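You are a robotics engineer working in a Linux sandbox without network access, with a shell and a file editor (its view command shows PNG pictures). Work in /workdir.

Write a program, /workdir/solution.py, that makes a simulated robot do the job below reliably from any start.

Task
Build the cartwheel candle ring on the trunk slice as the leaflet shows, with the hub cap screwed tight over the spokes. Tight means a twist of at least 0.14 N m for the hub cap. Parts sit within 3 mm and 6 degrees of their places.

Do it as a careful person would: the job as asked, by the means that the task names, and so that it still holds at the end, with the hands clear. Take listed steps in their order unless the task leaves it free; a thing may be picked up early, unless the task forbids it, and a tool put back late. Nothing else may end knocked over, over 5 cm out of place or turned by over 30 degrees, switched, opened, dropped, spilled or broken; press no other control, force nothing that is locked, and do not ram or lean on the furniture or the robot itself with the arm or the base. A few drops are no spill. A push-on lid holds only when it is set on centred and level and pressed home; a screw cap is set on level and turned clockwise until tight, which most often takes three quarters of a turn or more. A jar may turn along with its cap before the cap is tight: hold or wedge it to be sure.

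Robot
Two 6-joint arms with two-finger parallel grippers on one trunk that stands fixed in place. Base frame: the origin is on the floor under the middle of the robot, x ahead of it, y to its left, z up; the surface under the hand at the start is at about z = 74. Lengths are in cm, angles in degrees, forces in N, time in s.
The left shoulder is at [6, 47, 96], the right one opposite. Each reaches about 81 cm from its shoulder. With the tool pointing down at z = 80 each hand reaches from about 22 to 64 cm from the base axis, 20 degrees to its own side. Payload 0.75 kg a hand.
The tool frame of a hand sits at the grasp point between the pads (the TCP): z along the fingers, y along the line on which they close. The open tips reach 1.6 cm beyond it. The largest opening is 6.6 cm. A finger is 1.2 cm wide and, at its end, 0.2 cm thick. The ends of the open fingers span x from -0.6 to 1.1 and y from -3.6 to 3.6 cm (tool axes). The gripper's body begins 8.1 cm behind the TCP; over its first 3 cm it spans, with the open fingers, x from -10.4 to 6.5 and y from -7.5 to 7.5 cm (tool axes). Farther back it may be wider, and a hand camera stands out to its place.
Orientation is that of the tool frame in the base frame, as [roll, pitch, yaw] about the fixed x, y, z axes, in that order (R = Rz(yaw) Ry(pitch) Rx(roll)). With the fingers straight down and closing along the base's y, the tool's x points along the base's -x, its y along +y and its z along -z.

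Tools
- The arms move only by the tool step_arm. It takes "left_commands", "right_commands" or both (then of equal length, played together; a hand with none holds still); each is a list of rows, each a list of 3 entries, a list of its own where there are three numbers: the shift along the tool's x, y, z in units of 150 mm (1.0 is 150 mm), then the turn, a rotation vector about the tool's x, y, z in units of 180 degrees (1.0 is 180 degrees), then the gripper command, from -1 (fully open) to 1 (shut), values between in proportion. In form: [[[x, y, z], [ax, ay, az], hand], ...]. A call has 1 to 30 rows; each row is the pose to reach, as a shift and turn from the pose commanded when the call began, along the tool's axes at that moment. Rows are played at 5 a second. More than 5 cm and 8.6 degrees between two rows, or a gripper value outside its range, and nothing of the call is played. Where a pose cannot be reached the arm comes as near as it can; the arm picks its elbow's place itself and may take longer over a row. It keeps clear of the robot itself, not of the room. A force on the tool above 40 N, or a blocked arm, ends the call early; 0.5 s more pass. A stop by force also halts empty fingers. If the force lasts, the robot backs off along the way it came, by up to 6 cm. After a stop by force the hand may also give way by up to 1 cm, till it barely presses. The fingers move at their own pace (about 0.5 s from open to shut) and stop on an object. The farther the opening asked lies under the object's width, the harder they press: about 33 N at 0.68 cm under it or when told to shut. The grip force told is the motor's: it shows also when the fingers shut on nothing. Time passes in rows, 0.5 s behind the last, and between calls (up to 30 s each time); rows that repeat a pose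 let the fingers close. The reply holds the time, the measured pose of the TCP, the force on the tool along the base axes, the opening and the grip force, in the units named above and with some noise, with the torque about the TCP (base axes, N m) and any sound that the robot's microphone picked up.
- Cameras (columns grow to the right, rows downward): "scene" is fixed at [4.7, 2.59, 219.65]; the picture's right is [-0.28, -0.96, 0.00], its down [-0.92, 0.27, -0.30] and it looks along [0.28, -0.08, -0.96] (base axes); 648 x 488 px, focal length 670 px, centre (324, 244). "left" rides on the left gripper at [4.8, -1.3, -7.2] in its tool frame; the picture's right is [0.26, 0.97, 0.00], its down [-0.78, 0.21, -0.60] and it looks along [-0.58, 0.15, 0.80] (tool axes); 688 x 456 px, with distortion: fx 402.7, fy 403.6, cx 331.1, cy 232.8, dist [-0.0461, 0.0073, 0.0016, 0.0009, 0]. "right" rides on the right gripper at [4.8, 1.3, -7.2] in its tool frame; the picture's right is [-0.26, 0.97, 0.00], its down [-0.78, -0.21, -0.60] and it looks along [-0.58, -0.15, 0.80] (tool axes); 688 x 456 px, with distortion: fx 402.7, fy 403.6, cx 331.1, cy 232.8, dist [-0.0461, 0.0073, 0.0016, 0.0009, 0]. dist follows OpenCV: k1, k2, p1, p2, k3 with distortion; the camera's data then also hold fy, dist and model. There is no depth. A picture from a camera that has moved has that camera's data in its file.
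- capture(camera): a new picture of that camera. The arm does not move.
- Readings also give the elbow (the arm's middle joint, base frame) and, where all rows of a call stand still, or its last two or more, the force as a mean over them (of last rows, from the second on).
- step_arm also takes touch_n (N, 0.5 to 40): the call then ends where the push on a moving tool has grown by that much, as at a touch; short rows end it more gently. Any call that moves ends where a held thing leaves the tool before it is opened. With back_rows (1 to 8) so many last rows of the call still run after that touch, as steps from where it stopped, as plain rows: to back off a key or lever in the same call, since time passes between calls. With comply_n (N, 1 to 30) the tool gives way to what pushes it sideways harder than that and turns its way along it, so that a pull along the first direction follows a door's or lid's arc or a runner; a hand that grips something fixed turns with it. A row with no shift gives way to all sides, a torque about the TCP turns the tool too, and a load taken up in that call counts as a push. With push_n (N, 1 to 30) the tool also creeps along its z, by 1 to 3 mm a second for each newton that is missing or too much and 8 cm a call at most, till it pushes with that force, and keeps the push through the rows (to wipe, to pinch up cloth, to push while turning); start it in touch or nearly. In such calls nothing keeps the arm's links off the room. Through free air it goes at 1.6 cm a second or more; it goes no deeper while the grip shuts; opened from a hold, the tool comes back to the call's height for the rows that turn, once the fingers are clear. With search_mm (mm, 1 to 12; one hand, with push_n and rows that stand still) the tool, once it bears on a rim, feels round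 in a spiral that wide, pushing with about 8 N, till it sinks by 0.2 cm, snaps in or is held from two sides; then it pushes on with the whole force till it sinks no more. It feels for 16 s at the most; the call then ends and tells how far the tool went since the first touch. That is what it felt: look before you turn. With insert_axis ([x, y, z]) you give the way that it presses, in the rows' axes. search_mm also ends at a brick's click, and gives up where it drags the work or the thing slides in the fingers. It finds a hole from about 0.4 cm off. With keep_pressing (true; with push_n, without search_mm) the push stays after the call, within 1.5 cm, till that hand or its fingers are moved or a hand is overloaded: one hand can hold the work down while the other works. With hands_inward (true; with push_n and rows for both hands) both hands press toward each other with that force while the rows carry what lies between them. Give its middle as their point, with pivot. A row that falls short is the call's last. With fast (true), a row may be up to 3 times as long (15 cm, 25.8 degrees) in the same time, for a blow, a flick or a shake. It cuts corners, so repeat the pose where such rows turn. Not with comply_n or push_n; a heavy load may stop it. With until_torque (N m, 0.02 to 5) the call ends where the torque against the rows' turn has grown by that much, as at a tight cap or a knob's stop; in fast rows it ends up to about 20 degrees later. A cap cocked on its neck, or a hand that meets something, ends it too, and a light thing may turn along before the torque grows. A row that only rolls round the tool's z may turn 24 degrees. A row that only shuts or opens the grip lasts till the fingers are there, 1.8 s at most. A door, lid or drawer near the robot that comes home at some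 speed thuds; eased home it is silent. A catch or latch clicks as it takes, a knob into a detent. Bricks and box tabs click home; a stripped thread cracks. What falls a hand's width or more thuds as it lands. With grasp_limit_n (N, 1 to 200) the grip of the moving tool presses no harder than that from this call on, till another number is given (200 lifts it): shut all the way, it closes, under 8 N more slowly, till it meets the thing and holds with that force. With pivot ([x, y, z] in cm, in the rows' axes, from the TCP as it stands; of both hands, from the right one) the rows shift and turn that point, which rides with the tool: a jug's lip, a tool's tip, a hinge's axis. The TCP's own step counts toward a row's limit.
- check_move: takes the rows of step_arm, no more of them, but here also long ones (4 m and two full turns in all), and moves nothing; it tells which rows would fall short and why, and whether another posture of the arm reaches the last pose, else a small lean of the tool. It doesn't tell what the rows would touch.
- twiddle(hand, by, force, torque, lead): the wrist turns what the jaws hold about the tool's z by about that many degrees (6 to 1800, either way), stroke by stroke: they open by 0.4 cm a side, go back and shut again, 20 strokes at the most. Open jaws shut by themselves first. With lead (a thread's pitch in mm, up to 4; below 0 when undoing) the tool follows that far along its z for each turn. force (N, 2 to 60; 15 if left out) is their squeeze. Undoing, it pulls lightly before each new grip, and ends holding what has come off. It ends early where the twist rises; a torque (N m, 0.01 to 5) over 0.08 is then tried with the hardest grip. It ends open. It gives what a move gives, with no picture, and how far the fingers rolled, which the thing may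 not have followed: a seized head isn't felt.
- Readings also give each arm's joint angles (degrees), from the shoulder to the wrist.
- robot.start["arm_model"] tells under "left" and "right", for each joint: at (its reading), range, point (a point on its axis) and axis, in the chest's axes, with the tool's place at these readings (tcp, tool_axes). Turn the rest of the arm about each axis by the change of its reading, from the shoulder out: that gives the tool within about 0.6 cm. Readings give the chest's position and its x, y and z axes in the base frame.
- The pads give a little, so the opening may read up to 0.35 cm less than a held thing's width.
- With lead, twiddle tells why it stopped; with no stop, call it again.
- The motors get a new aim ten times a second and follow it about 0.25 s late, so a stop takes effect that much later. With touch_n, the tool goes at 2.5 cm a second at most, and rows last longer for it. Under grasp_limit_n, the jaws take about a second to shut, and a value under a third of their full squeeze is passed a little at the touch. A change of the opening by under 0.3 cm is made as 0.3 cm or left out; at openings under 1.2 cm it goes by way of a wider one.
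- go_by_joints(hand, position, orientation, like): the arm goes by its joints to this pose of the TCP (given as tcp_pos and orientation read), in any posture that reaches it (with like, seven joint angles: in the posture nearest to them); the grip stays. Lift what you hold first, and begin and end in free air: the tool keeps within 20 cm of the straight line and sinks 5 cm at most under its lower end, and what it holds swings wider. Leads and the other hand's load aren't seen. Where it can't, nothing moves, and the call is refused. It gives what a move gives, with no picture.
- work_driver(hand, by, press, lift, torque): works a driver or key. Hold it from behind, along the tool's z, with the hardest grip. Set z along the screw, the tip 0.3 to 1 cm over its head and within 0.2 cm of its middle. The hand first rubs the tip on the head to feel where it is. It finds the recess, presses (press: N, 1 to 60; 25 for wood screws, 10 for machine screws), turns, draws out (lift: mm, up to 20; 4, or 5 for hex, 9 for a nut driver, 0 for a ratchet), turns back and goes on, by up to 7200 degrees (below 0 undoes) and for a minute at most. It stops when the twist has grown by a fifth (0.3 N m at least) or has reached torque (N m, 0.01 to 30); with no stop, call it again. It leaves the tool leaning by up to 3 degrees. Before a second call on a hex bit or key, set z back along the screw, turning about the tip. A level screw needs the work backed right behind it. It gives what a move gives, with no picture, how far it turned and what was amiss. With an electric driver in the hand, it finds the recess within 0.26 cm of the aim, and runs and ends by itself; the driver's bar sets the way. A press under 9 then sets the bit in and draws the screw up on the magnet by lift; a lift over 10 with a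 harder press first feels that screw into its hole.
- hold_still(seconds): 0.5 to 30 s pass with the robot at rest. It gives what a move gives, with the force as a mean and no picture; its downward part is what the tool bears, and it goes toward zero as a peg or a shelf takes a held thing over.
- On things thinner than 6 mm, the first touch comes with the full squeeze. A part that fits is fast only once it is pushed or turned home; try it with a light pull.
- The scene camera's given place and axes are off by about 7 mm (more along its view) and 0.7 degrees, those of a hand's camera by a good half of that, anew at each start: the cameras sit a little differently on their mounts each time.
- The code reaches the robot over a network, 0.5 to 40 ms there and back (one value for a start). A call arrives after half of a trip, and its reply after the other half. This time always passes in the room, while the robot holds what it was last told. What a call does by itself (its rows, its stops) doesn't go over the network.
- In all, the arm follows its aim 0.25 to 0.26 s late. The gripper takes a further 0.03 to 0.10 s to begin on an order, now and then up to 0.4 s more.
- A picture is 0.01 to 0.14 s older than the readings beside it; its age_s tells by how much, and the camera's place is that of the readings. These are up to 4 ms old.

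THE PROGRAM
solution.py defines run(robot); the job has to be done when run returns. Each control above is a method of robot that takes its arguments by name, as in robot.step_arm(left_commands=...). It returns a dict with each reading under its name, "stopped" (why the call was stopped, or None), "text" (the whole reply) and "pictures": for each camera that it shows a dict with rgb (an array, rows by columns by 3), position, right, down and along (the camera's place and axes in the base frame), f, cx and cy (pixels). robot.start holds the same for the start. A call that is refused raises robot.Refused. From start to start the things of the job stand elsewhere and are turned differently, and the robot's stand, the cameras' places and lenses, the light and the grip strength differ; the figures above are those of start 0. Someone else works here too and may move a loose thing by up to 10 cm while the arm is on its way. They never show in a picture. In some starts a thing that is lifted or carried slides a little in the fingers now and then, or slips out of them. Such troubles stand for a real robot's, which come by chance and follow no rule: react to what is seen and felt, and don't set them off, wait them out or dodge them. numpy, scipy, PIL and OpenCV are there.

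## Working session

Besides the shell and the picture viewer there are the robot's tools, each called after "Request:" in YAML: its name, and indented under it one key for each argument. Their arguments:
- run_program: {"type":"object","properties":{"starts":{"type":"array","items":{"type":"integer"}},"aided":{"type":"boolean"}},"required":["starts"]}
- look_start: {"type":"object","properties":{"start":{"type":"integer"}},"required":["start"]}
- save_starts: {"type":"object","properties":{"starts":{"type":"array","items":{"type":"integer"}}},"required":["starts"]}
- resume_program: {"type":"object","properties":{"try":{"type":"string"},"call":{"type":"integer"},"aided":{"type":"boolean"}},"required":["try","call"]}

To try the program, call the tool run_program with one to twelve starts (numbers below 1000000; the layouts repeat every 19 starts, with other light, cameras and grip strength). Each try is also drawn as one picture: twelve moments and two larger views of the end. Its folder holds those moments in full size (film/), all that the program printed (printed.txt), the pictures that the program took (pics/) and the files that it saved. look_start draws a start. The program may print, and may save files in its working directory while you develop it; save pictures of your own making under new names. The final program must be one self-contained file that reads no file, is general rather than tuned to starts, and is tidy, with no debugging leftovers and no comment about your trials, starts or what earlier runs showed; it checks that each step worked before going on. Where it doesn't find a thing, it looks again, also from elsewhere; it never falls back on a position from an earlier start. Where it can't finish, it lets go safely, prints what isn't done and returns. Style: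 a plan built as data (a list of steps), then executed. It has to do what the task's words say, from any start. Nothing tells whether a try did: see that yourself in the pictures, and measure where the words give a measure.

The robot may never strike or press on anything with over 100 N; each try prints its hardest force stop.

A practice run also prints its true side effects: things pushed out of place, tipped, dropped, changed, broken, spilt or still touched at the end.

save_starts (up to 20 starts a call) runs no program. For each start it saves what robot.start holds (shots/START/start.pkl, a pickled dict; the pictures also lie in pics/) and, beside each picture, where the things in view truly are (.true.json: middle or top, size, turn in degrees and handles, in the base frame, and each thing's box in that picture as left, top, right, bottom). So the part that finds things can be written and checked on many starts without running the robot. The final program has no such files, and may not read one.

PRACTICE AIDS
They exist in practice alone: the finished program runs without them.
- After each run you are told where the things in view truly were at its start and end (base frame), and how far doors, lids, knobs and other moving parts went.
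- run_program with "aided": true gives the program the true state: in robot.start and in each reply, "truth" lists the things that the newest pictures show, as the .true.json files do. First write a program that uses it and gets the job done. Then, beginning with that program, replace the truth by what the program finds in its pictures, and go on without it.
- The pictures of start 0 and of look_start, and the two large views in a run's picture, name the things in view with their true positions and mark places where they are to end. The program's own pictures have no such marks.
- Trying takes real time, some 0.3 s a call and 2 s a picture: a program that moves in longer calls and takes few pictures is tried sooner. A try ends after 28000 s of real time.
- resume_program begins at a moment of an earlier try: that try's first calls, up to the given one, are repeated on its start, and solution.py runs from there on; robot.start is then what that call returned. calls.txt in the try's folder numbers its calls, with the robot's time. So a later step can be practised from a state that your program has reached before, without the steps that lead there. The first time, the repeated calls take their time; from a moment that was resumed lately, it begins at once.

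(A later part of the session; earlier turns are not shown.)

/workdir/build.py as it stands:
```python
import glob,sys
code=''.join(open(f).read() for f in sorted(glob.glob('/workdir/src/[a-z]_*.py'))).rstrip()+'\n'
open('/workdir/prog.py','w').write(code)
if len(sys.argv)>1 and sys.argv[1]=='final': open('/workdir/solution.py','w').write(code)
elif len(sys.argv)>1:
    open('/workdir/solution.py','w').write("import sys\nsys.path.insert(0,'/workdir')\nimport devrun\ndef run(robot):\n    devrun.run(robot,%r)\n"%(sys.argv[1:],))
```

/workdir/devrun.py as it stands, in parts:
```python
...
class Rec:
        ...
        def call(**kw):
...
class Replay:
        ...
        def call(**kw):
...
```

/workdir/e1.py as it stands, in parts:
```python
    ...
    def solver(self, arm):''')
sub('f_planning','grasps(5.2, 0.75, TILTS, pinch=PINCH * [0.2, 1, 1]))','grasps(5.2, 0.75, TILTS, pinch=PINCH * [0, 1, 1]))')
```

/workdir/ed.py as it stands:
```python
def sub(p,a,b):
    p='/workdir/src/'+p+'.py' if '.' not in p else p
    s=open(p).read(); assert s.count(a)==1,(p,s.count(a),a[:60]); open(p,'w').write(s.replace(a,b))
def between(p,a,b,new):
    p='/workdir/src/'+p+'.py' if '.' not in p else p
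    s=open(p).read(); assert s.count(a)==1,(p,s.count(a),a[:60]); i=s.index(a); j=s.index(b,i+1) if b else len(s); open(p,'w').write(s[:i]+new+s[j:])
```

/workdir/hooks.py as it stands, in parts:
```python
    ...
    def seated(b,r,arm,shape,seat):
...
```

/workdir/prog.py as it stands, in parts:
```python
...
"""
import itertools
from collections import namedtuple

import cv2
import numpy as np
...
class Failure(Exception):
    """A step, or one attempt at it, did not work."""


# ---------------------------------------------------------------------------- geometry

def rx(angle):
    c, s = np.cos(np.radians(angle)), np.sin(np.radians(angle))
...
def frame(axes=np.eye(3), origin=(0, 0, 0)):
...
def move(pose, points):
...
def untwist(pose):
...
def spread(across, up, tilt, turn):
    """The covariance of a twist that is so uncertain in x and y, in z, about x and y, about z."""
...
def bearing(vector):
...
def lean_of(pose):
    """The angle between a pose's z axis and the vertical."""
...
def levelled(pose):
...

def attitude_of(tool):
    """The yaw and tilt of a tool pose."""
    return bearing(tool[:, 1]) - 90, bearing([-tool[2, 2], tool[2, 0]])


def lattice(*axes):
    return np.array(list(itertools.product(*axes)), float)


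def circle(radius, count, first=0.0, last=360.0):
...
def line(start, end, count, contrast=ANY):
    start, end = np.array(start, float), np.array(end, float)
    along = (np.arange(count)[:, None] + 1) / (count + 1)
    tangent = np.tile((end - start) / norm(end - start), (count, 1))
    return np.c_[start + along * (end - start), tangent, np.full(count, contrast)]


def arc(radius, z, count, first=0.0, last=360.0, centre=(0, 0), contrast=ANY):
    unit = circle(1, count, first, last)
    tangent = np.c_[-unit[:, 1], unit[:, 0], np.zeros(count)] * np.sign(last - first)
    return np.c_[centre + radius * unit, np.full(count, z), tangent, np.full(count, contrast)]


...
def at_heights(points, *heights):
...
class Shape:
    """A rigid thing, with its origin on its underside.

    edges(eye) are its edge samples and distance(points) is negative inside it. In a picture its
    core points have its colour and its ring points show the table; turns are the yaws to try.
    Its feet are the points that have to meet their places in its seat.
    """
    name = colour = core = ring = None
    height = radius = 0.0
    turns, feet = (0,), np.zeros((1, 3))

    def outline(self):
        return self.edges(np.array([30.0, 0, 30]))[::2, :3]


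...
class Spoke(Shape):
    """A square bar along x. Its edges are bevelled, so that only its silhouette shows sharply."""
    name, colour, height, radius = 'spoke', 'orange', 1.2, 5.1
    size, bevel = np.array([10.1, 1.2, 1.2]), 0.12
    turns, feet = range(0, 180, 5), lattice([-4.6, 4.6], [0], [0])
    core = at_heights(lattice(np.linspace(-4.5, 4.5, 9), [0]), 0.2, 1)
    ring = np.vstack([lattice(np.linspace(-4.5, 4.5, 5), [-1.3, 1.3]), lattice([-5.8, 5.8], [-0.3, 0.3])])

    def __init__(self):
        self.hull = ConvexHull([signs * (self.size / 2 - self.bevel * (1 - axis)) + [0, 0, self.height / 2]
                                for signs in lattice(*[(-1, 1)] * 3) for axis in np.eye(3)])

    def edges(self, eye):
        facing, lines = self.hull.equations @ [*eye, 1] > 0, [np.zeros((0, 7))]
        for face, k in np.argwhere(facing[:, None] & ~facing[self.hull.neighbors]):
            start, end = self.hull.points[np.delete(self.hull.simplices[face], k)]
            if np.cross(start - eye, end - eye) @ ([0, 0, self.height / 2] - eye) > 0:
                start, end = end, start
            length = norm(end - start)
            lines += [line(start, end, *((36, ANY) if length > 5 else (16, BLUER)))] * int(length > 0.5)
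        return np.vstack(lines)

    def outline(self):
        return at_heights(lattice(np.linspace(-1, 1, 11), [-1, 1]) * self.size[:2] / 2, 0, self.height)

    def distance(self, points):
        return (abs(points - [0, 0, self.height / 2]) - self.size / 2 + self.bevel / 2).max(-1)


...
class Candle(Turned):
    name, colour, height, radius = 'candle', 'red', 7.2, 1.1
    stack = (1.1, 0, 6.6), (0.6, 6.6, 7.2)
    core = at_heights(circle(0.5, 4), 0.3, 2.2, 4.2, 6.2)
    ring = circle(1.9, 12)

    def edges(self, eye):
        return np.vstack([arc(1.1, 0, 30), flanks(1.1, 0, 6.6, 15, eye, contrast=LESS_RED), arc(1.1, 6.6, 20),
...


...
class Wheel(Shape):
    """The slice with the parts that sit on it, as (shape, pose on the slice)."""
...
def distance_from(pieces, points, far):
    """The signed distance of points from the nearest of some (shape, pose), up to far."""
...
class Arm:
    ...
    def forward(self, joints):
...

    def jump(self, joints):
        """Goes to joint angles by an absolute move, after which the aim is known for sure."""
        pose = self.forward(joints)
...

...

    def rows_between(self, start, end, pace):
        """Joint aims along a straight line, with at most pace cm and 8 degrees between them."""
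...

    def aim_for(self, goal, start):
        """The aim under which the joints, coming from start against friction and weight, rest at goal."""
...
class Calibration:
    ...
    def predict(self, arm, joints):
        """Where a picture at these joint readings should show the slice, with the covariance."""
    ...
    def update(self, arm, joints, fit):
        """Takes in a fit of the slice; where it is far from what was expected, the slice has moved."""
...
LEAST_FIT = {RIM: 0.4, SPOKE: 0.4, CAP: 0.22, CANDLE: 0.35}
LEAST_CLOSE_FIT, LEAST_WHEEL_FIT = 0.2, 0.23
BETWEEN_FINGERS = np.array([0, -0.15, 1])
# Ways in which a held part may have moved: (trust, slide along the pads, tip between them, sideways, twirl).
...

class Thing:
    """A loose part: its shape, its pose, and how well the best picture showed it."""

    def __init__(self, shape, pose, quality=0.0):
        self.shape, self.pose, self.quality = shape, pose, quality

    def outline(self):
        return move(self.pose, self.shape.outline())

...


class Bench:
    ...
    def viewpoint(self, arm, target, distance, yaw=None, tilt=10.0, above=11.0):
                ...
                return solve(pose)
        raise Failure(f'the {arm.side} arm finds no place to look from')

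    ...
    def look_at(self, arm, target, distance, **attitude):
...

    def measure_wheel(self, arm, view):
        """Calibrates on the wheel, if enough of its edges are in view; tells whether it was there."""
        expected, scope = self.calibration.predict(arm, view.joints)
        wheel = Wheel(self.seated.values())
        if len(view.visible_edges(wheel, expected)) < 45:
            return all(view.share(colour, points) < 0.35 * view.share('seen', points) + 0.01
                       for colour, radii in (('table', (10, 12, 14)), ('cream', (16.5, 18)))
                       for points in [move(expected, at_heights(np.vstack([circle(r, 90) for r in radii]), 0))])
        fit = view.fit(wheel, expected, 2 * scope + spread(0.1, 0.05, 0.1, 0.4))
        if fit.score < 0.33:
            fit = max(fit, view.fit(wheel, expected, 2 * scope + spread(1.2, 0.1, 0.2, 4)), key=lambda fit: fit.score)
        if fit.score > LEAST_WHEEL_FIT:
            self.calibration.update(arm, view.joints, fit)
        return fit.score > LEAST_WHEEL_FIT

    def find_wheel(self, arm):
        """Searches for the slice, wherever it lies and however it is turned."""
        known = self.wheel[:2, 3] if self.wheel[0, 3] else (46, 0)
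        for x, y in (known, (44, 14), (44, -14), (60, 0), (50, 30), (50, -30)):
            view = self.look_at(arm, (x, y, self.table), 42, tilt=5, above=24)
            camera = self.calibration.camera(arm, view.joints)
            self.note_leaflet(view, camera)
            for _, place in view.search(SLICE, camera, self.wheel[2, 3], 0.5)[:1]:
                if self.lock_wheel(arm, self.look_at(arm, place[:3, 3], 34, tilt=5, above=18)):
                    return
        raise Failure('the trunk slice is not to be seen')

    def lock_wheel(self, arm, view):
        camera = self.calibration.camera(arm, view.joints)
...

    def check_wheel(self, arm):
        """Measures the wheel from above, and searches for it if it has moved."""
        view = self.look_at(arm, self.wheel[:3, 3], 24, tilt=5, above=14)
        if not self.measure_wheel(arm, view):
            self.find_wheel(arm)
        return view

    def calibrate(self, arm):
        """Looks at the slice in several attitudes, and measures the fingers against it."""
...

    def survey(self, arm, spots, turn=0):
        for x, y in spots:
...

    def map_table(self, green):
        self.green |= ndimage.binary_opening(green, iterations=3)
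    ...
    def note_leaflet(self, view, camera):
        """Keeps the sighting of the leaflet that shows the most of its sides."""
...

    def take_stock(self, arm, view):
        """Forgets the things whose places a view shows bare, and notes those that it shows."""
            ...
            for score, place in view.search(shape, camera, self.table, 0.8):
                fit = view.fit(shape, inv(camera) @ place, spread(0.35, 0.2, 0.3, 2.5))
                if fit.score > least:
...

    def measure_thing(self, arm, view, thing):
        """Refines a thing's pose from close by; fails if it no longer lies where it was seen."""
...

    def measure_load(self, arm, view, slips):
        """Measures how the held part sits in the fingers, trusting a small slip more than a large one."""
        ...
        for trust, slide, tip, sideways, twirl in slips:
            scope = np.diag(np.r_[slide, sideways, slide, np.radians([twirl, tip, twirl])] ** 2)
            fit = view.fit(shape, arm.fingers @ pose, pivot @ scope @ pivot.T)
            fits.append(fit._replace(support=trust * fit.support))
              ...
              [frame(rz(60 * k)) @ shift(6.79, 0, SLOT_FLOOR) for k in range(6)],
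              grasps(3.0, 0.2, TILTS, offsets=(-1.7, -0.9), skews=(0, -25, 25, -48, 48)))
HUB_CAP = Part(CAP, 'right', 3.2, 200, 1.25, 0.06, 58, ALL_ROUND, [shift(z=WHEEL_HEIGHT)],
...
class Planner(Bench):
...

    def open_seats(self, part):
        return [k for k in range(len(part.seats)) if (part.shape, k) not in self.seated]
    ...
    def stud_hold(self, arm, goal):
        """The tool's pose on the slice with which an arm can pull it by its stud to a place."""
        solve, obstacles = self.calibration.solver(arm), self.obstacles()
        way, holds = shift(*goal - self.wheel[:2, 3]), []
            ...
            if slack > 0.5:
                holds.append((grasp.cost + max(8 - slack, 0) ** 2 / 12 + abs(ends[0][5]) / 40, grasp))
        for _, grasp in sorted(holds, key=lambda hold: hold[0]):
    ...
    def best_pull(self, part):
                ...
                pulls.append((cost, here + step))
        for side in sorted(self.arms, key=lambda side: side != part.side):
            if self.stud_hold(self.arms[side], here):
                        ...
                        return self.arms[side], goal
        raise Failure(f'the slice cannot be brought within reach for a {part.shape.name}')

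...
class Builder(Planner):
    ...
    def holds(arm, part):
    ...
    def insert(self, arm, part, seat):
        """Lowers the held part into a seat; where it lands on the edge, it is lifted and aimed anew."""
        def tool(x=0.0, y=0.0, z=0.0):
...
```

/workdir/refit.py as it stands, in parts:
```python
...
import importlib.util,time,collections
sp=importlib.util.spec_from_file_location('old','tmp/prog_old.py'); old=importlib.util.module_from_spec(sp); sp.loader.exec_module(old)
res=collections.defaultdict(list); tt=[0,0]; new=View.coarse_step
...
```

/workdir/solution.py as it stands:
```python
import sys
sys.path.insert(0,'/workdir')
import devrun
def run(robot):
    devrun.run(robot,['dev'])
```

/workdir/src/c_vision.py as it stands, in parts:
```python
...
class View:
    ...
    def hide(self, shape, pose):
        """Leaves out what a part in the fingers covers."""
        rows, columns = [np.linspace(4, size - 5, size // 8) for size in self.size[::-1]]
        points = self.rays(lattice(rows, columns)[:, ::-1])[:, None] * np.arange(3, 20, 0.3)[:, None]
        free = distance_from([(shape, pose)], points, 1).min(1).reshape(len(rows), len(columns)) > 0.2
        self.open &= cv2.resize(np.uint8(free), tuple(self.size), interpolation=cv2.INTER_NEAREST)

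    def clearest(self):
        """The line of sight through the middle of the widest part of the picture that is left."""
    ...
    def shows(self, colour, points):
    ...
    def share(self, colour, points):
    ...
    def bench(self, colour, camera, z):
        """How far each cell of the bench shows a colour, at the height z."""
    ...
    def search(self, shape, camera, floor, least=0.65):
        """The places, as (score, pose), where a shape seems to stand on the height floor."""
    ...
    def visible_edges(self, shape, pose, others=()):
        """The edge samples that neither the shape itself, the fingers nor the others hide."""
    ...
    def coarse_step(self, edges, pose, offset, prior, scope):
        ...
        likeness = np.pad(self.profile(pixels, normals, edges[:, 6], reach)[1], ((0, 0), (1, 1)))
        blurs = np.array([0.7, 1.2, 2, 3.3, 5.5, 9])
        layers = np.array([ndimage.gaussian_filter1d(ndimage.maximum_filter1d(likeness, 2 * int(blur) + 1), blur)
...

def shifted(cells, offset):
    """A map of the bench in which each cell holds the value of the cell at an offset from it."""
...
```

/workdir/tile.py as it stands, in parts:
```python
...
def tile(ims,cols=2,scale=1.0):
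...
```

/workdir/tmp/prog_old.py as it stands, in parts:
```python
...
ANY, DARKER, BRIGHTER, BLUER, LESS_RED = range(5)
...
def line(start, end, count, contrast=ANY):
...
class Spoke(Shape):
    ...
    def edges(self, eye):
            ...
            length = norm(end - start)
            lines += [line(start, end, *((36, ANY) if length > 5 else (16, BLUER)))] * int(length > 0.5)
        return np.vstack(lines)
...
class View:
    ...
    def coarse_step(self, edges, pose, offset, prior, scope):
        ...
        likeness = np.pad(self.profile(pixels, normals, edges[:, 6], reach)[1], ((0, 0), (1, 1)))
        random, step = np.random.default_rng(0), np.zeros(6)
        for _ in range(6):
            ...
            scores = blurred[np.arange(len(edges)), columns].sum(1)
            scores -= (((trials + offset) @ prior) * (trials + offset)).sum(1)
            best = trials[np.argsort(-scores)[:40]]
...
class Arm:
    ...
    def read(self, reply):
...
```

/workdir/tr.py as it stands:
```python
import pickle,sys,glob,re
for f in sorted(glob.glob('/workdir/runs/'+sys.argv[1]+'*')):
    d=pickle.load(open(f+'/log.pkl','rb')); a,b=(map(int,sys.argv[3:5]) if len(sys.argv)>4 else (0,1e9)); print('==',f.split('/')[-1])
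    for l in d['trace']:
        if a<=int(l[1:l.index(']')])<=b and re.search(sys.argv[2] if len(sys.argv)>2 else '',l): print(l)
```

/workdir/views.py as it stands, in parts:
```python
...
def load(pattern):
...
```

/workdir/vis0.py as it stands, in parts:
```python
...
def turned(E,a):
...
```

```bash
cd /workdir && python3 - <<'E'
from ed import *
old=open('tmp/prog_old.py').read()
a=old.index('        random, step = np.random.default_rng(0), np.zeros(6)'); b=old.index('            scores -= (((trials')
between('c_vision','        blurs = np.array','            scores -= (((trials',old[a:b])
sub('b_shapes',"lines += [line(start, end, *((36, ANY) if length > 5 else (16, BLUER)))] * int(length > 0.5)","lines += [line(start, end, 18, ANY if length > 5 else BLUER)] * int(length > 0.5)")
E
python3 build.py; python3 sp4.py 026
```

```text
20 179 dz  0.24 s0.71 | 186 h2 -0.07  0.01 -0.0 0.60 | 188 h2  0.00 -0.02 -0.2 0.29 | 190 h2  0.01 -0.11 -1.2 0.56
20 221 dz  0.17 s0.59 | 228 h2  0.05 -0.01 -0.2 0.59 | 230 h2  0.01 -0.01  0.1 0.47 | 232 h0 -0.00 -0.00 -0.0 0.49
20 245 dz  0.12 s0.64 | 249 h2  0.03 -0.01 -0.1 0.61 | 251 h0 -0.00  0.00 -0.0 0.43 | 253 h0 -0.00 -0.00 -0.0 0.43
20 268 dz  0.18 s0.79 | 272 h2 -0.01 -0.00  0.2 0.39 | 274 h0  0.00  0.00  0.0 0.45 | 276 h2  0.00  0.01 -0.1 0.49
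20 306 dz  0.09 s0.78 | 310 h4 -0.37  0.26  1.9 0.77 | 312 h2  0.01 -0.04  0.1 0.58 | 314 h0 -0.00 -0.00  0.0 0.54
20 350 dz  0.17 s0.75 | 355 h4 -0.38  0.40  0.5 0.48 | 357 h2  0.01 -0.01  0.1 0.61 | 359 h0 -0.00  0.00  0.0 0.59
23 168 dz  0.25 s0.34 | 174 h2 -0.06 -0.01 -0.1 0.72 | 176 h0 -0.00  0.00  0.0 0.31 | 178 h2 -0.01 -0.01 -0.7 0.35
23 195 dz -0.02 s0.54 | 202 h2 -0.05  0.01  0.2 0.69 | 204 h2  0.00  0.02  0.1 0.58 | 206 h2 -0.02 -0.07 -0.8 0.46
23 270 dz  0.12 s0.58 | 275 h2 -0.02  0.01  0.1 0.51 | 277 h2 -0.01  0.02 -0.3 0.44 | 279 h2 -0.02 -0.06 -1.2 0.47
23 314 dz -0.04 s0.46 | 318 h2 -0.03  0.00 -0.0 0.61 | 320 h0  0.00  0.00 -0.0 0.44 | 322 h0  0.00  0.00 -0.0 0.46
23 339 dz  0.08 s0.46 | 345 h2  0.11 -0.02 -0.5 0.49 | 347 h0  0.00 -0.00 -0.0 0.46 | 349 h3  0.01 -0.06  0.6 0.56
23 380 dz  0.25 s0.64 | 387 h2 -0.01  0.02  0.3 0.49 | 389 h0  0.00 -0.00 -0.0 0.57 | 391 h0  0.00 -0.00 -0.0 0.54
23 408 dz -0.21 s0.64 | 414 h3  0.40 -0.08 -2.7 0.59 | 416 h0 -0.00 -0.00 -0.0 0.43 | 418 h2  0.02 -0.08 -0.9 0.36
28 108 dz  0.08 s0.46 | 115 h2 -0.00 -0.03  0.3 0.80 | 117 h0  0.00 -0.00  0.0 0.48
308 the spoke has been moved
28 314 dz  0.21 s0.78 | 321 h2 -0.00 -0.01  0.2 0.74 | 323 h2  0.06  0.07  1.0 0.44 | 325 h2  0.04  0.03  0.7 0.49
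28 368 dz  0.15 s0.60 | 375 h2 -0.01 -0.04 -0.1 0.76 | 377 h0  0.00 -0.00 -0.0 0.39 | 379 h2 -0.00 -0.00  0.1 0.53
28 396 dz  0.10 s0.65 | 403 h2  0.02 -0.00 -0.1 0.72 | 405 h0 -0.00  0.00  0.0 0.57 | 407 h0 -0.00  0.00  0.0 0.47
28 424 dz  0.07 s0.82 | 431 h2 -0.06 -0.03  0.2 0.58 | 433 h2 -0.01  0.01 -0.0 0.66 | 435 h0  0.00  0.00  0.0 0.65
28 452 dz  0.14 s0.89 | 457 h2 -0.00 -0.01  0.2 0.82 | 459 h0  0.00  0.00  0.0 0.49 | 461 h2 -0.00  0.01 -0.1 0.58
28 478 dz  0.07 s0.60 | 485 h2 -0.05 -0.02 -0.3 0.74 | 487 h2 -0.01 -0.02  0.2 0.78 | 489 h0  0.00 -0.00 -0.0 0.78
```

```bash
cd /workdir && python3 pulls.py 026 | cut -c1-200 | head -50; grep -h STOP runs/026_start36/printed.txt | cut -c1-220 | head -12
```

```text
026_start20 169 r tilt 9 g 23.5 w 0.73 0.73 cmd [ 4.3  0.5 -2.5] moved [ 4.6  0.6 -0.8] dz 0.1 F [ 18.  23. -10.] False
026_start23 134 l tilt 15 g 33.2 w 0.73 0.73 cmd [ 2.8 -0.3 -2.3] moved [ 2.9  0.  -0.8] dz 0.0 F [ 20. -16. -10.] False
026_start23 304 r tilt 33 g 33.5 w 0.72 0.72 cmd [10.7 -1.7 -8.9] moved [11.7 -2.  -7.6] dz -0.1 F [ 15.  18. -12.] False
026_start28 129 r tilt 7 g 23.3 w 0.72 0.74 cmd [ 1.3 14.   2.2] moved [0.1 3.5 0.2] dz -0.1 F [13. 12.  3.] True
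026_start28 141 l tilt 39 g 22.9 w 0.72 0.0 cmd [ 7.5 -5.1 -5.8] moved [ 3.1 -2.  -2.6] dz 0.0 F [-2.  2.  1.] True
026_start28 155 l tilt 31 g 23.4 w 0.72 0.0 cmd [ 6.8  0.4 -6. ] moved [ 3.9  0.2 -2.5] dz 0.1 F [-0. -2.  1.] True
026_start28 203 l tilt 32 g 22.7 w 0.72 0.0 cmd [ 5.9  0.4 -5.2] moved [ 3.8  0.3 -2.4] dz 0.1 F [-2.  4.  0.] True
026_start28 259 l tilt 23 g 23.5 w 0.72 0.72 cmd [ 3.9 -0.3 -4. ] moved [ 4.9  0.2 -2.2] dz 0.0 F [ 16. -20. -11.] False
026_start28 297 r tilt 7 g 22.4 w 0.72 0.72 cmd [ 4.6 -2.3 -0.5] moved [ 4.2 -1.2 -0.5] dz 0.0 F [15. 21. -4.] False
026_start36 130 r tilt 27 g 26.2 w 0.74 0.0 cmd [ 6.7 14.1 -3.5] moved [ 4.6  9.8 -2.6] dz 0.1 F [-2. -1.  0.] True
026_start36 151 l tilt 47 g 26.3 w 0.74 0.0 cmd [ 8.6  2.3 -8.6] moved [ 2.7  0.9 -3.2] dz 0.2 F [ 4. -6. -0.] True
026_start36 183 l tilt 39 g 26.3 w 0.74 0.0 cmd [ 8.5 -2.4 -8.8] moved [ 2.8 -0.6 -2.7] dz 0.4 F [ 3. -3.  1.] True
026_start36 198 l tilt 38 g 26.3 w 0.74 0.0 cmd [ 7.2  3.5 -7.8] moved [ 2.6  1.1 -2.3] dz 0.2 F [-0. -1.  2.] True
026_start36 214 l tilt 40 g 25.7 w 0.72 0.0 cmd [ 7.7 -4.  -6.1] moved [ 2.8 -1.3 -2.2] dz 0.0 F [-3.  3. -1.] True
026_start36 229 l tilt 30 g 25.8 w 0.72 0.0 cmd [ 8.2 -0.2 -4.5] moved [ 3.6  0.  -2.2] dz 0.1 F [ 2. -1. -0.] True
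026_start36 242 l tilt 30 g 26.6 w 0.72 0.0 cmd [ 6.5  0.4 -5.4] moved [ 3.4  0.3 -2.1] dz 0.1 F [-0. -0.  0.] True
   [131] STOP stopped in row 19 (right hand): the held thing left the tool; the commanded pose is now the measured one
   [152] STOP stopped in row 7 (left hand): the held thing left the tool; the commanded pose is now the measured one
   [184] STOP stopped in row 9 (left hand): the held thing left the tool; the commanded pose is now the measured one
   [199] STOP stopped in row 9 (left hand): the held thing left the tool; the commanded pose is now the measured one
   [215] STOP stopped in row 6 (left hand): the held thing left the tool; the commanded pose is now the measured one
   [230] STOP stopped in row 7 (left hand): the held thing left the tool; the commanded pose is now the measured one
   [243] STOP stopped in row 7 (left hand): the held thing left the tool; the commanded pose is now the measured one
```

```bash
cd /workdir && grep -l "left the tool" runs/*/printed.txt; grep -i -n "STOP\|sound" runs/013_start2/printed.txt | cut -c1-200 | head; python3 - <<'E'
import pickle
d=pickle.load(open('/workdir/runs/013_start2/log.pkl','rb'))
n=[e[0] for e in d['log'] if not isinstance(e[3],str) and e[3].get('stopped')]; print(n)
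import os; os.system('python3 calls.py 013 %d %d | cut -c1-260'%(n[0]-6,n[0]+1))
E
```

```text
runs/005_start0/printed.txt
runs/013_start2/printed.txt
runs/022_start2/printed.txt
runs/023_start2/printed.txt
runs/024_start2/printed.txt
runs/026_start28/printed.txt
runs/026_start36/printed.txt
2:   [79] STOP stopped in row 14 (left hand): the held thing left the tool; the commanded pose is now the measured one
3:trying again: the left arm was stopped: stopped in row 14 (left hand): the held thing left the tool; the commanded pose is now the measured one
16:stopped: a rim piece could not be fitted; not done: rim piece 1, rim piece 2, rim piece 3, spoke 1, spoke 2, spoke 3, spoke 4, spoke 5, spoke 6, hub cap 1, candle 1, candle 2, candle 3, check the w
73 step l 4 t92 [41.32, 39.08, 77.96] [13.2, 22.6, 118.9, -1.6, 37.1, -3.7] w 4.79 g 0.1 F [-5, 1, 4] 
74 step l 3 t93 [41.24, 39.11, 78.02] [13.2, 22.6, 118.8, -1.6, 37.6, -3.8] w 4.79 g 0.1 F [-2, 0, -8] 
75 step l 3 t94 [41.4, 39.04, 78.1] [13.2, 22.5, 118.5, -1.4, 37.7, -4.1] w 4.79 g 0.1 F [3, -1, -5] 
76 step l 3 t95 [41.48, 39.06, 78.14] [13.1, 22.5, 118.5, -1.5, 37.5, -4.0] w 2.87 g 33.0 F [5, -1, 0] 
77 step l 6 t97 [41.33, 39.09, 80.15] [13.1, 19.6, 117.9, -1.4, 41.8, -4.2] w 2.87 g 32.7 F [0, 0, -9] 
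79 step l 16 t101 [32.04, 5.75, 88.16] [51.6, 34.6, 74.8, 15.7, 76.3, 56.7] w 0.0 g 25.0 F [-1, 2, -1] stopped in row 14 (left hand): the held thing left the tool; the commanded pose is now the measured one
80 step l 3 t102 [32.04, 5.75, 88.16] [51.6, 34.6, 74.8, 15.7, 76.3, 56.7] w 3.01 g 0.0 F [-2, 2, 0] 
[79]
```

```bash
cd /workdir && python3 tr.py 026 'seated' | awk '{print $3}' | sort | uniq -c; python3 tr.py 026 'seated' | cut -c1-90 | awk 'NR%2==0' | head -30; python3 tr.py 026 'seated False|RECOVER' | cut -c1-120 | grep -v "slice has been moved" | head -30
```

```text
      6 
     45 True
[88]  seated True (-0.02 0.01 0.02|-0.3 -0.6 0.3) score 0.49/66
[161]  seated True (-0.00 -0.03 -0.00|-0.4 -0.0 -0.3) score 0.50/82
[241]  seated True (0.01 -0.07 -0.05|-1.5 -0.2 -0.9) score 0.32/32
[302]  seated True (0.06 0.03 -0.04|-2.4 -0.6 -0.2) score 0.74/58
[377]  seated True (0.08 -0.02 0.05|0.1 1.0 -0.3) score 0.43/41
[457]  seated True (-0.03 -0.05 0.01|0.1 0.0 0.0) score 0.36/26
[512]  seated True (0.00 -0.01 0.01|-0.2 0.0 -0.0) score 0.52/34
== 026_start23
[127]  seated True (-0.01 0.01 -0.01|0.1 -0.0 0.1) score 0.43/78
[191]  seated True (0.03 0.04 0.02|-0.8 -0.5 -0.1) score 0.50/41
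[335]  seated True (0.03 -0.02 0.07|-0.3 -0.3 -1.2) score 0.33/33
[404]  seated True (-0.00 -0.20 0.08|-0.3 0.2 0.6) score 0.52/46
[484]  seated True (0.00 -0.01 -0.03|-0.1 -0.5 0.0) score 0.26/19
[560]  seated True (0.03 -0.01 0.06|0.0 0.2 0.0) score 0.41/29
[614]  seated True (0.03 -0.00 0.03|0.0 -0.1 -0.0) score 0.47/30
[86]  seated True (-0.08 -0.05 -0.07|-0.0 -0.2 0.1) score 0.45/85
[83]  seated True (-0.02 0.01 0.02|0.1 -0.4 0.1) score 0.46/80
[291]  seated True (0.02 -0.02 -0.02|-0.3 -0.0 -0.1) score 0.43/78
[392]  seated True (-0.00 -0.06 -0.04|-0.6 -0.1 -1.2) score 0.35/32
[448]  seated True (0.07 0.04 0.05|-0.4 0.2 -0.2) score 0.57/52
[502]  seated True (0.05 -0.01 -0.03|-0.4 0.6 -0.2) score 0.46/43
[578]  seated True (-0.01 -0.01 -0.02|0.2 0.2 0.0) score 0.38/27
[637]  seated True (0.01 -0.02 0.09|-0.0 0.0 0.0) score 0.51/35
== 026_start33
== 026_start36
== 026_start20
== 026_start23
[256] RECOVER Failure('the right arm was stopped: stopped in row 4 (right hand): the force on the tool passed its limit 
== 026_start24
== 026_start28
[131] RECOVER Failure('the right arm was stopped: stopped in row 18 (right hand): the arm was blocked; the commanded pos
[143] RECOVER Failure('the left arm was stopped: stopped in row 7 (left hand): the held thing left the tool; the command
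[157] RECOVER Failure('the left arm was stopped: stopped in row 8 (left hand): the held thing left the tool; the command
[182] RECOVER Failure('the left arm finds no place to look from')
[205] RECOVER Failure('the left arm was stopped: stopped in row 11 (left hand): the held thing left the tool; the comman
[308] RECOVER Failure('the spoke has been moved')
== 026_start33
== 026_start36
[132] RECOVER Failure('the right arm was stopped: stopped in row 19 (right hand): the held thing left the tool; the comm
[153] RECOVER Failure('the left arm was stopped: stopped in row 7 (left hand): the held thing left the tool; the command
[185] RECOVER Failure('the left arm was stopped: stopped in row 9 (left hand): the held thing left the tool; the command
[200] RECOVER Failure('the left arm was stopped: stopped in row 9 (left hand): the held thing left the tool; the command
[216] RECOVER Failure('the left arm was stopped: stopped in row 6 (left hand): the held thing left the tool; the command
[231] RECOVER Failure('the left arm was stopped: stopped in row 7 (left hand): the held thing left the tool; the command
[244] RECOVER Failure('the left arm was stopped: stopped in row 7 (left hand): the held thing left the tool; the command
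```

```bash
cd /workdir && cp -r src tmp/src_026 && python3 - <<'E'
from ed import *
# geometry
sub('a_geometry','import itertools\nfrom collections import namedtuple\n','import itertools\nfrom collections import namedtuple\nfrom contextlib import suppress\n')
between('a_geometry','def attitude_of(tool):','def lattice','''def yaw_of(tool):
    return bearing(tool[:, 1]) - 90


def unit(vector):
    return vector / norm(vector)


''')
sub('b_shapes','''    tangent = np.tile((end - start) / norm(end - start), (count, 1))
    return np.c_[start + along * (end - start), tangent, np.full(count, contrast)]''','''    return np.c_[start + along * (end - start), np.tile(unit(end - start), (count, 1)), np.full(count, contrast)]''')
sub('b_shapes','''    unit = circle(1, count, first, last)
    tangent = np.c_[-unit[:, 1], unit[:, 0], np.zeros(count)] * np.sign(last - first)
    return np.c_[centre + radius * unit,''','''    radial = circle(1, count, first, last)
    tangent = np.c_[-radial[:, 1], radial[:, 0], np.zeros(count)] * np.sign(last - first)
    return np.c_[centre + radius * radial,''')
sub('b_shapes','''    Its feet are the points that have to meet their places in its seat.
    """''','''    Its feet are the points that have to meet their places in its seat. After a fall it leans by
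    about one of its rests; between the pads it can turn by twirl at most.
    """''')
sub('b_shapes','''    turns, feet = (0,), np.zeros((1, 3))
''','''    turns, feet, rests, twirl = (0,), np.zeros((1, 3)), (0,), 5.0
''')
sub('b_shapes',"turns, feet = range(0, 180, 5), lattice([-4.6, 4.6], [0], [0])","turns, feet, twirl = range(0, 180, 5), lattice([-4.6, 4.6], [0], [0]), 0.6")
sub('b_shapes',"    stack = (1.1, 0, 6.6), (0.6, 6.6, 7.2)\n","    stack, rests = ((1.1, 0, 6.6), (0.6, 6.6, 7.2)), (0, 90)\n")
# vision
sub('c_vision','''        """Leaves out what a part in the fingers covers."""
''','''        """Leaves out what a part covers."""
        depths = np.arange(-1, 1, 0.02) * (shape.radius + shape.height) + pose[2, 3]
''')
sub('c_vision',"* np.arange(3, 20, 0.3)[:, None]","* depths[depths > 3, None]")
sub('c_vision',"min(1).reshape(len(rows), len(columns)) > 0.2","min(1, initial=1).reshape(len(rows), -1) > 0.2")
sub('c_vision','''        self.open &= cv2.resize(np.uint8(free), tuple(self.size), interpolation=cv2.INTER_NEAREST)
''','''        self.open &= cv2.resize(np.uint8(free), tuple(self.size), interpolation=cv2.INTER_NEAREST)
        self.colours = {}
''')
sub('c_vision','''def shifted(cells, offset):''','''def fullest_pose(shape, density, corner):
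    """The (score, pose) at which a shape lies best in a block of cells, found by breeding trials."""
    random, seeds, count = np.random.default_rng(0), np.argwhere(density > 0.7), 8000
    if len(seeds) < 20:
        return 0.0, None
    angles = random.normal(0, [8, 12, 1000], (count, 3)) + np.outer(random.choice(shape.rests, count), [0, 1, 0])
    axes = Rotation.from_euler('xyz', angles, degrees=True)
    origins = corner + CELL * random.choice(seeds, count) - axes.apply(random.choice(shape.core, count))
    smooth = ndimage.gaussian_filter(density, 0.8)
    for scatter in 0.8 * 0.7 ** np.arange(8):
        points = origins[:, None] + shape.core @ axes.as_matrix().transpose(0, 2, 1)
        scores = ndimage.map_coordinates(smooth, ((points - corner) / CELL).T, order=1).mean(0)
        best = np.repeat(np.argsort(-scores)[:50], 60)
        steps = random.normal(0, scatter, (len(best), 6)) * (np.arange(len(best)) % 60 > 0)[:, None]
        axes, origins = Rotation.from_rotvec(steps[:, 3:] / 8) * axes[best], origins[best] + steps[:, :3]
    return scores.max(), frame(axes[0].as_matrix(), origins[0])


def shifted(cells, offset):''')
# arm
between('d_arm','    def jump(self, joints):','    def rows_between','''    def call(self, tool, **arguments):
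        try:
            self.read(tool(**arguments))
        except self.robot.Refused as refusal:
            raise Failure(f'a move of the {self.side} arm was refused: {refusal}') from refusal

    def jump(self, joints):
        """Goes to joint angles by an absolute move, after which the aim is known for sure."""
        pose, mirror = self.forward(joints), -self.outward
        angles = Rotation.from_matrix(pose[:3, :3]).as_euler('xyz', degrees=True)
        self.call(self.robot.go_by_joints, hand=self.side, position=pose[:3, 3].tolist(), orientation=angles.tolist(),
                  like=np.insert(joints * [mirror, 1, 1, mirror, 1, mirror], 2, 0).tolist())
        self.aim = joints

    def play(self, aims, **options):
        """Plays joint aims as rows; tells whether all of them ran. After a stop the aim is set anew."""
        for first in range(0, len(aims), 30):
            start, rows = inv(self.forward(self.aim)), []
            for aim in aims[first:first + 30]:
                step = untwist(start @ self.forward(aim))
                rows.append([(step[:3] / 15).tolist(), (step[3:] / np.pi).tolist(), 1 - 2 * self.opening / OPEN])
            self.call(self.robot.step_arm, **{self.side + '_commands': rows}, **options)
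            self.aim, self.stop = aim, self.reply['stopped']
            if self.stop:
                self.aim = self.joints
                with suppress(Failure):
                    self.jump(self.aim_for(self.joints, self.joints))
                return False
        return True

''')
# bench
between('e_bench','class Thing:','    def outline(self):','''class Thing:
    """A loose part: its shape, its pose, how well the best picture showed it, and whether it fell there."""

    def __init__(self, shape, pose, quality=0.0, fallen=False):
        self.shape, self.pose, self.quality, self.fallen = shape, pose, quality, fallen

''')
between('e_bench','    def measure_wheel(self, arm, view):','    def lock_wheel','''    def measure_wheel(self, arm, view):
        """Calibrates on the wheel, if enough of its edges are in view; tells whether it was there."""
        expected, scope = self.calibration.predict(arm, view.joints)
        wheel = Wheel(self.seated.values())
        if len(view.visible_edges(wheel, expected)) < 45:
            top = move(expected, at_heights(np.vstack([circle(radius, 90) for radius in (10, 12, 14)]), 0))
            return view.share('table', top) < 0.35 * view.share('seen', top) + 0.01
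        fit = view.fit(wheel, expected, 2 * scope + spread(0.1, 0.05, 0.1, 0.4))
        if fit.score < 0.33:
            fit = max(fit, view.fit(wheel, expected, 2 * scope + spread(1.2, 0.1, 0.2, 4)), key=lambda fit: fit.score)
        if fit.score > LEAST_WHEEL_FIT:
            self.calibration.update(arm, view.joints, fit)
        return fit.score > LEAST_WHEEL_FIT

    def find_wheel(self, arm):
        """Searches for the slice, wherever it lies and however it is turned."""
        known = self.wheel[:2, 3] if self.wheel[0, 3] else (46, 0)
        for x, y in (known, (44, 14), (44, -14), (60, 0), (50, 30), (50, -30)):
            with suppress(NoViewpoint):
                view = self.look_at(arm, (x, y, self.table), 42, tilt=5, above=24)
                camera = self.calibration.camera(arm, view.joints)
                self.note_leaflet(view, camera)
                for _, place in view.search(SLICE, camera, self.wheel[2, 3], 0.5)[:1]:
                    if self.lock_wheel(arm, self.look_at(arm, place[:3, 3], 34, tilt=5, above=18)):
                        return
        raise Failure('the trunk slice is not to be seen')

''')
sub('a_geometry','''    """A step, or one attempt at it, did not work."""
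''','''    """A step, or one attempt at it, did not work."""


class NoViewpoint(Failure):
    """An arm cannot bring its camera to where it would see a place."""
''')
sub('e_bench',"raise Failure(f'the {arm.side} arm finds no place to look from')","raise NoViewpoint(f'the {arm.side} arm finds no place to look from')")
between('e_bench','    def check_wheel(self, arm):','    def calibrate','''    def check_wheel(self, arm):
        """Measures the wheel from above, and searches for it if it has moved."""
        if not self.measure_wheel(arm, self.look_at(arm, self.wheel[:3, 3], 24, tilt=5, above=14)):
            self.find_wheel(arm)

''')
between('e_bench','    def survey(self','    def map_table','''    def survey(self, arm, turn=0):
        for x, y in SURVEYS[arm.side]:
            with suppress(NoViewpoint):
                target = np.array([x, y, self.table])
                view = self.look_at(arm, target, 36, yaw=bearing(target - arm.shoulder) + turn, tilt=12, above=20)
                self.map_table(view.bench('table', self.calibration.camera(arm, view.joints), self.table) > 0.5)
                self.take_stock(arm, view)

''')
between('e_bench','    def take_stock(self, arm, view):','        self.note_leaflet(view, camera)\n        for shape, least','''    def forget_gone(self, view, camera):
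        self.loose = [thing for thing in self.loose
                      if view.share('table', move(inv(camera) @ thing.pose, thing.shape.core)) < 0.45]

    def take_stock(self, arm, view):
        """Forgets the things whose places a view shows bare, and notes those that it shows."""
        camera = self.calibration.camera(arm, view.joints)
        self.forget_gone(view, camera)
''')
sub('e_bench',"spread(0.35, 0.2, 0.3, 2.5))","spread(0.35, 0.2, 0.15, 2.5))")
between('e_bench','    def measure_thing(self','    def measure_load','''    def locate_fallen(self, shape, place, sightings):
        """The pose of an unknown part near a place, however it lies, from several (view, camera)."""
        obstacles, corner = self.obstacles(), np.r_[place[:2] - 20, self.table]
        for (view, camera), (kind, pose) in itertools.product(sightings, obstacles):
            if kind is shape:
                view.hide(kind, inv(camera) @ pose)
        cells = corner + CELL * np.moveaxis(np.indices((100, 100, 32)), 0, -1)
        shown, seen = [sum(view.shows(colour, move(inv(camera), cells.reshape(100, -1, 3))) for view, camera in sightings)
                       for colour in (shape.colour, 'seen')]
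        density = (shown / np.maximum(seen, 2)).reshape(cells.shape[:3]) ** 2
        density[density > 0] *= distance_from(obstacles, cells[density > 0], 1) > 0
        score, pose = fullest_pose(shape, density, corner)
        if score < LEAST_FILL:
            return None
        guesses = [pose]
        if lean_of(pose) > 45:  # Either end of a lying candle may be its top.
            guesses = [frame(rz(bearing(end * pose[:, 2])) @ ry(lean_of(end * pose)),
                             move(pose, np.array([0, 0, (1 - end) * shape.height / 2]))) for end in (1, -1)]
        score, pose = max((self.fit_from_all_sides(shape, guess, sightings) for guess in guesses), key=lambda fit: fit[0])
        return pose if score > LEAST_CLOSE_FIT else None

    def fit_from_all_sides(self, shape, pose, sightings):
        """Fits a shape in one picture after another; gives its mean score and its pose."""
        scope, scores = spread(0.4, 0.4, 4, 4), []
        for view, camera in sightings * 2:
            others = [(kind, inv(camera) @ other) for kind, other in self.obstacles()]
            fit = view.fit(shape, inv(camera) @ pose, scope + spread(0.08, 0.08, 0.3, 0.3), others)
            if fit.score > LEAST_CLOSE_FIT:
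                pose, scope = camera @ fit.pose, inv(inv(scope) + fit.information / 20)
            scores.append(fit.score)
        return np.mean(scores[len(sightings):]), pose

    def measure_thing(self, arm, view, thing):
        """Refines a thing's pose from close by; fails if it no longer lies where it was seen."""
        camera = self.calibration.camera(arm, view.joints)
        others = [(shape, inv(camera) @ pose) for shape, pose in self.obstacles() if pose is not thing.pose]
        fit = view.fit(thing.shape, inv(camera) @ thing.pose, spread(0.4, 0.25, 1 if thing.fallen else 0.15, 2), others)
        if fit.score < LEAST_CLOSE_FIT or view.share('table', move(fit.pose, thing.shape.core)) > 0.2:
            self.loose.remove(thing)
            raise Failure(f'the {thing.shape.name} has been moved')
        thing.pose = camera @ fit.pose if thing.fallen else levelled(camera @ fit.pose)

''')
sub('e_bench','''            scope = np.diag(np.r_[slide, sideways, slide, np.radians([twirl, tip, twirl])] ** 2)
''','''            twirl = min(twirl, shape.twirl)
            scope = np.diag(np.r_[slide, sideways, slide, np.radians([twirl, tip, twirl])] ** 2)
''')
sub('e_bench',"LEAST_CLOSE_FIT, LEAST_WHEEL_FIT = 0.2, 0.23\n","""LEAST_CLOSE_FIT, LEAST_WHEEL_FIT, LEAST_FILL = 0.2, 0.23, 0.4
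SURVEYS = {'left': [(28, 12), (28, 36), (46, 42), (46, 24), (64, 40), (66, 20)],
           'right': [(28, -8), (27, -30), (30, -54), (46, -56), (44, -38), (46, -20), (64, -18), (66, -36), (64, -54)]}
""")
# planning
sub('f_planning',"offsets=(-1.7, -0.9)","offsets=(-2.2, -1.6, -0.9)")
sub('f_planning','''        """The tool's pose on the slice with which an arm can pull it by its stud to a place."""
''','''        """A grasp of the stud for pulling the slice to a place, best with a pad squarely behind it."""
''')
sub('f_planning',"holds.append((grasp.cost + max(8 - slack, 0) ** 2 / 12 + abs(ends[0][5]) / 40, grasp))","""along_pads = np.cross(way[:3, 3], (self.wheel @ grasp.pose)[:3, 1])[2] / (norm(way[:3, 3]) + 1e-6)
                holds.append((grasp.cost + max(8 - slack, 0) ** 2 / 12 + abs(ends[0][5]) / 150
                              + 7 * along_pads ** 2, grasp))""")
between('f_planning','        for side in sorted(self.arms, key=lambda side: side != part.side):','        raise Failure(f\'the slice cannot','''        for arm in self.arms_for(part):
            if self.stud_hold(arm, here):
                for _, goal in sorted(pulls, key=lambda pull: pull[0]):
                    if unit(goal - here) @ unit(arm.shoulder[:2] - here) > 0.7 and self.stud_hold(arm, goal):
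                        return arm, goal
''')
sub('f_planning','''    def open_seats(self, part):''','''    def arms_for(self, part):
        return sorted(self.arms.values(), key=lambda arm: arm.side != part.side)

    def lying_about(self, part):
        return [thing for thing in self.loose if thing.shape is part.shape]

    def missing(self, part):
        """Whether fewer parts of a kind are known than there are seats left for them."""
        return len(self.lying_about(part)) < len(self.open_seats(part))

    def open_seats(self, part):''')
E
grep -n "attitude_of\|SURVEYS" src/*.py
```

```text
src/e_bench.py:6:SURVEYS = {'left': [(28, 12), (28, 36), (46, 42), (46, 24), (64, 40), (66, 20)],
src/e_bench.py:228:        for x, y in SURVEYS[arm.side]:
src/g_handling.py:3:SURVEYS = {'left': [(28, 12), (28, 36), (46, 42), (46, 24), (64, 40), (66, 20)],
src/g_handling.py:18:        yaw, _ = attitude_of(thing.pose @ frame(rz(turn)) @ grasp.pose)
src/g_handling.py:212:            view = self.look_at(arm, target, 19, yaw=attitude_of(self.hand(arm))[0] + turn, tilt=5)
src/g_handling.py:237:            self.survey(arm, SURVEYS[arm.side], turn=40)
src/g_handling.py:282:            self.survey(self.arms[side], SURVEYS[side])
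```

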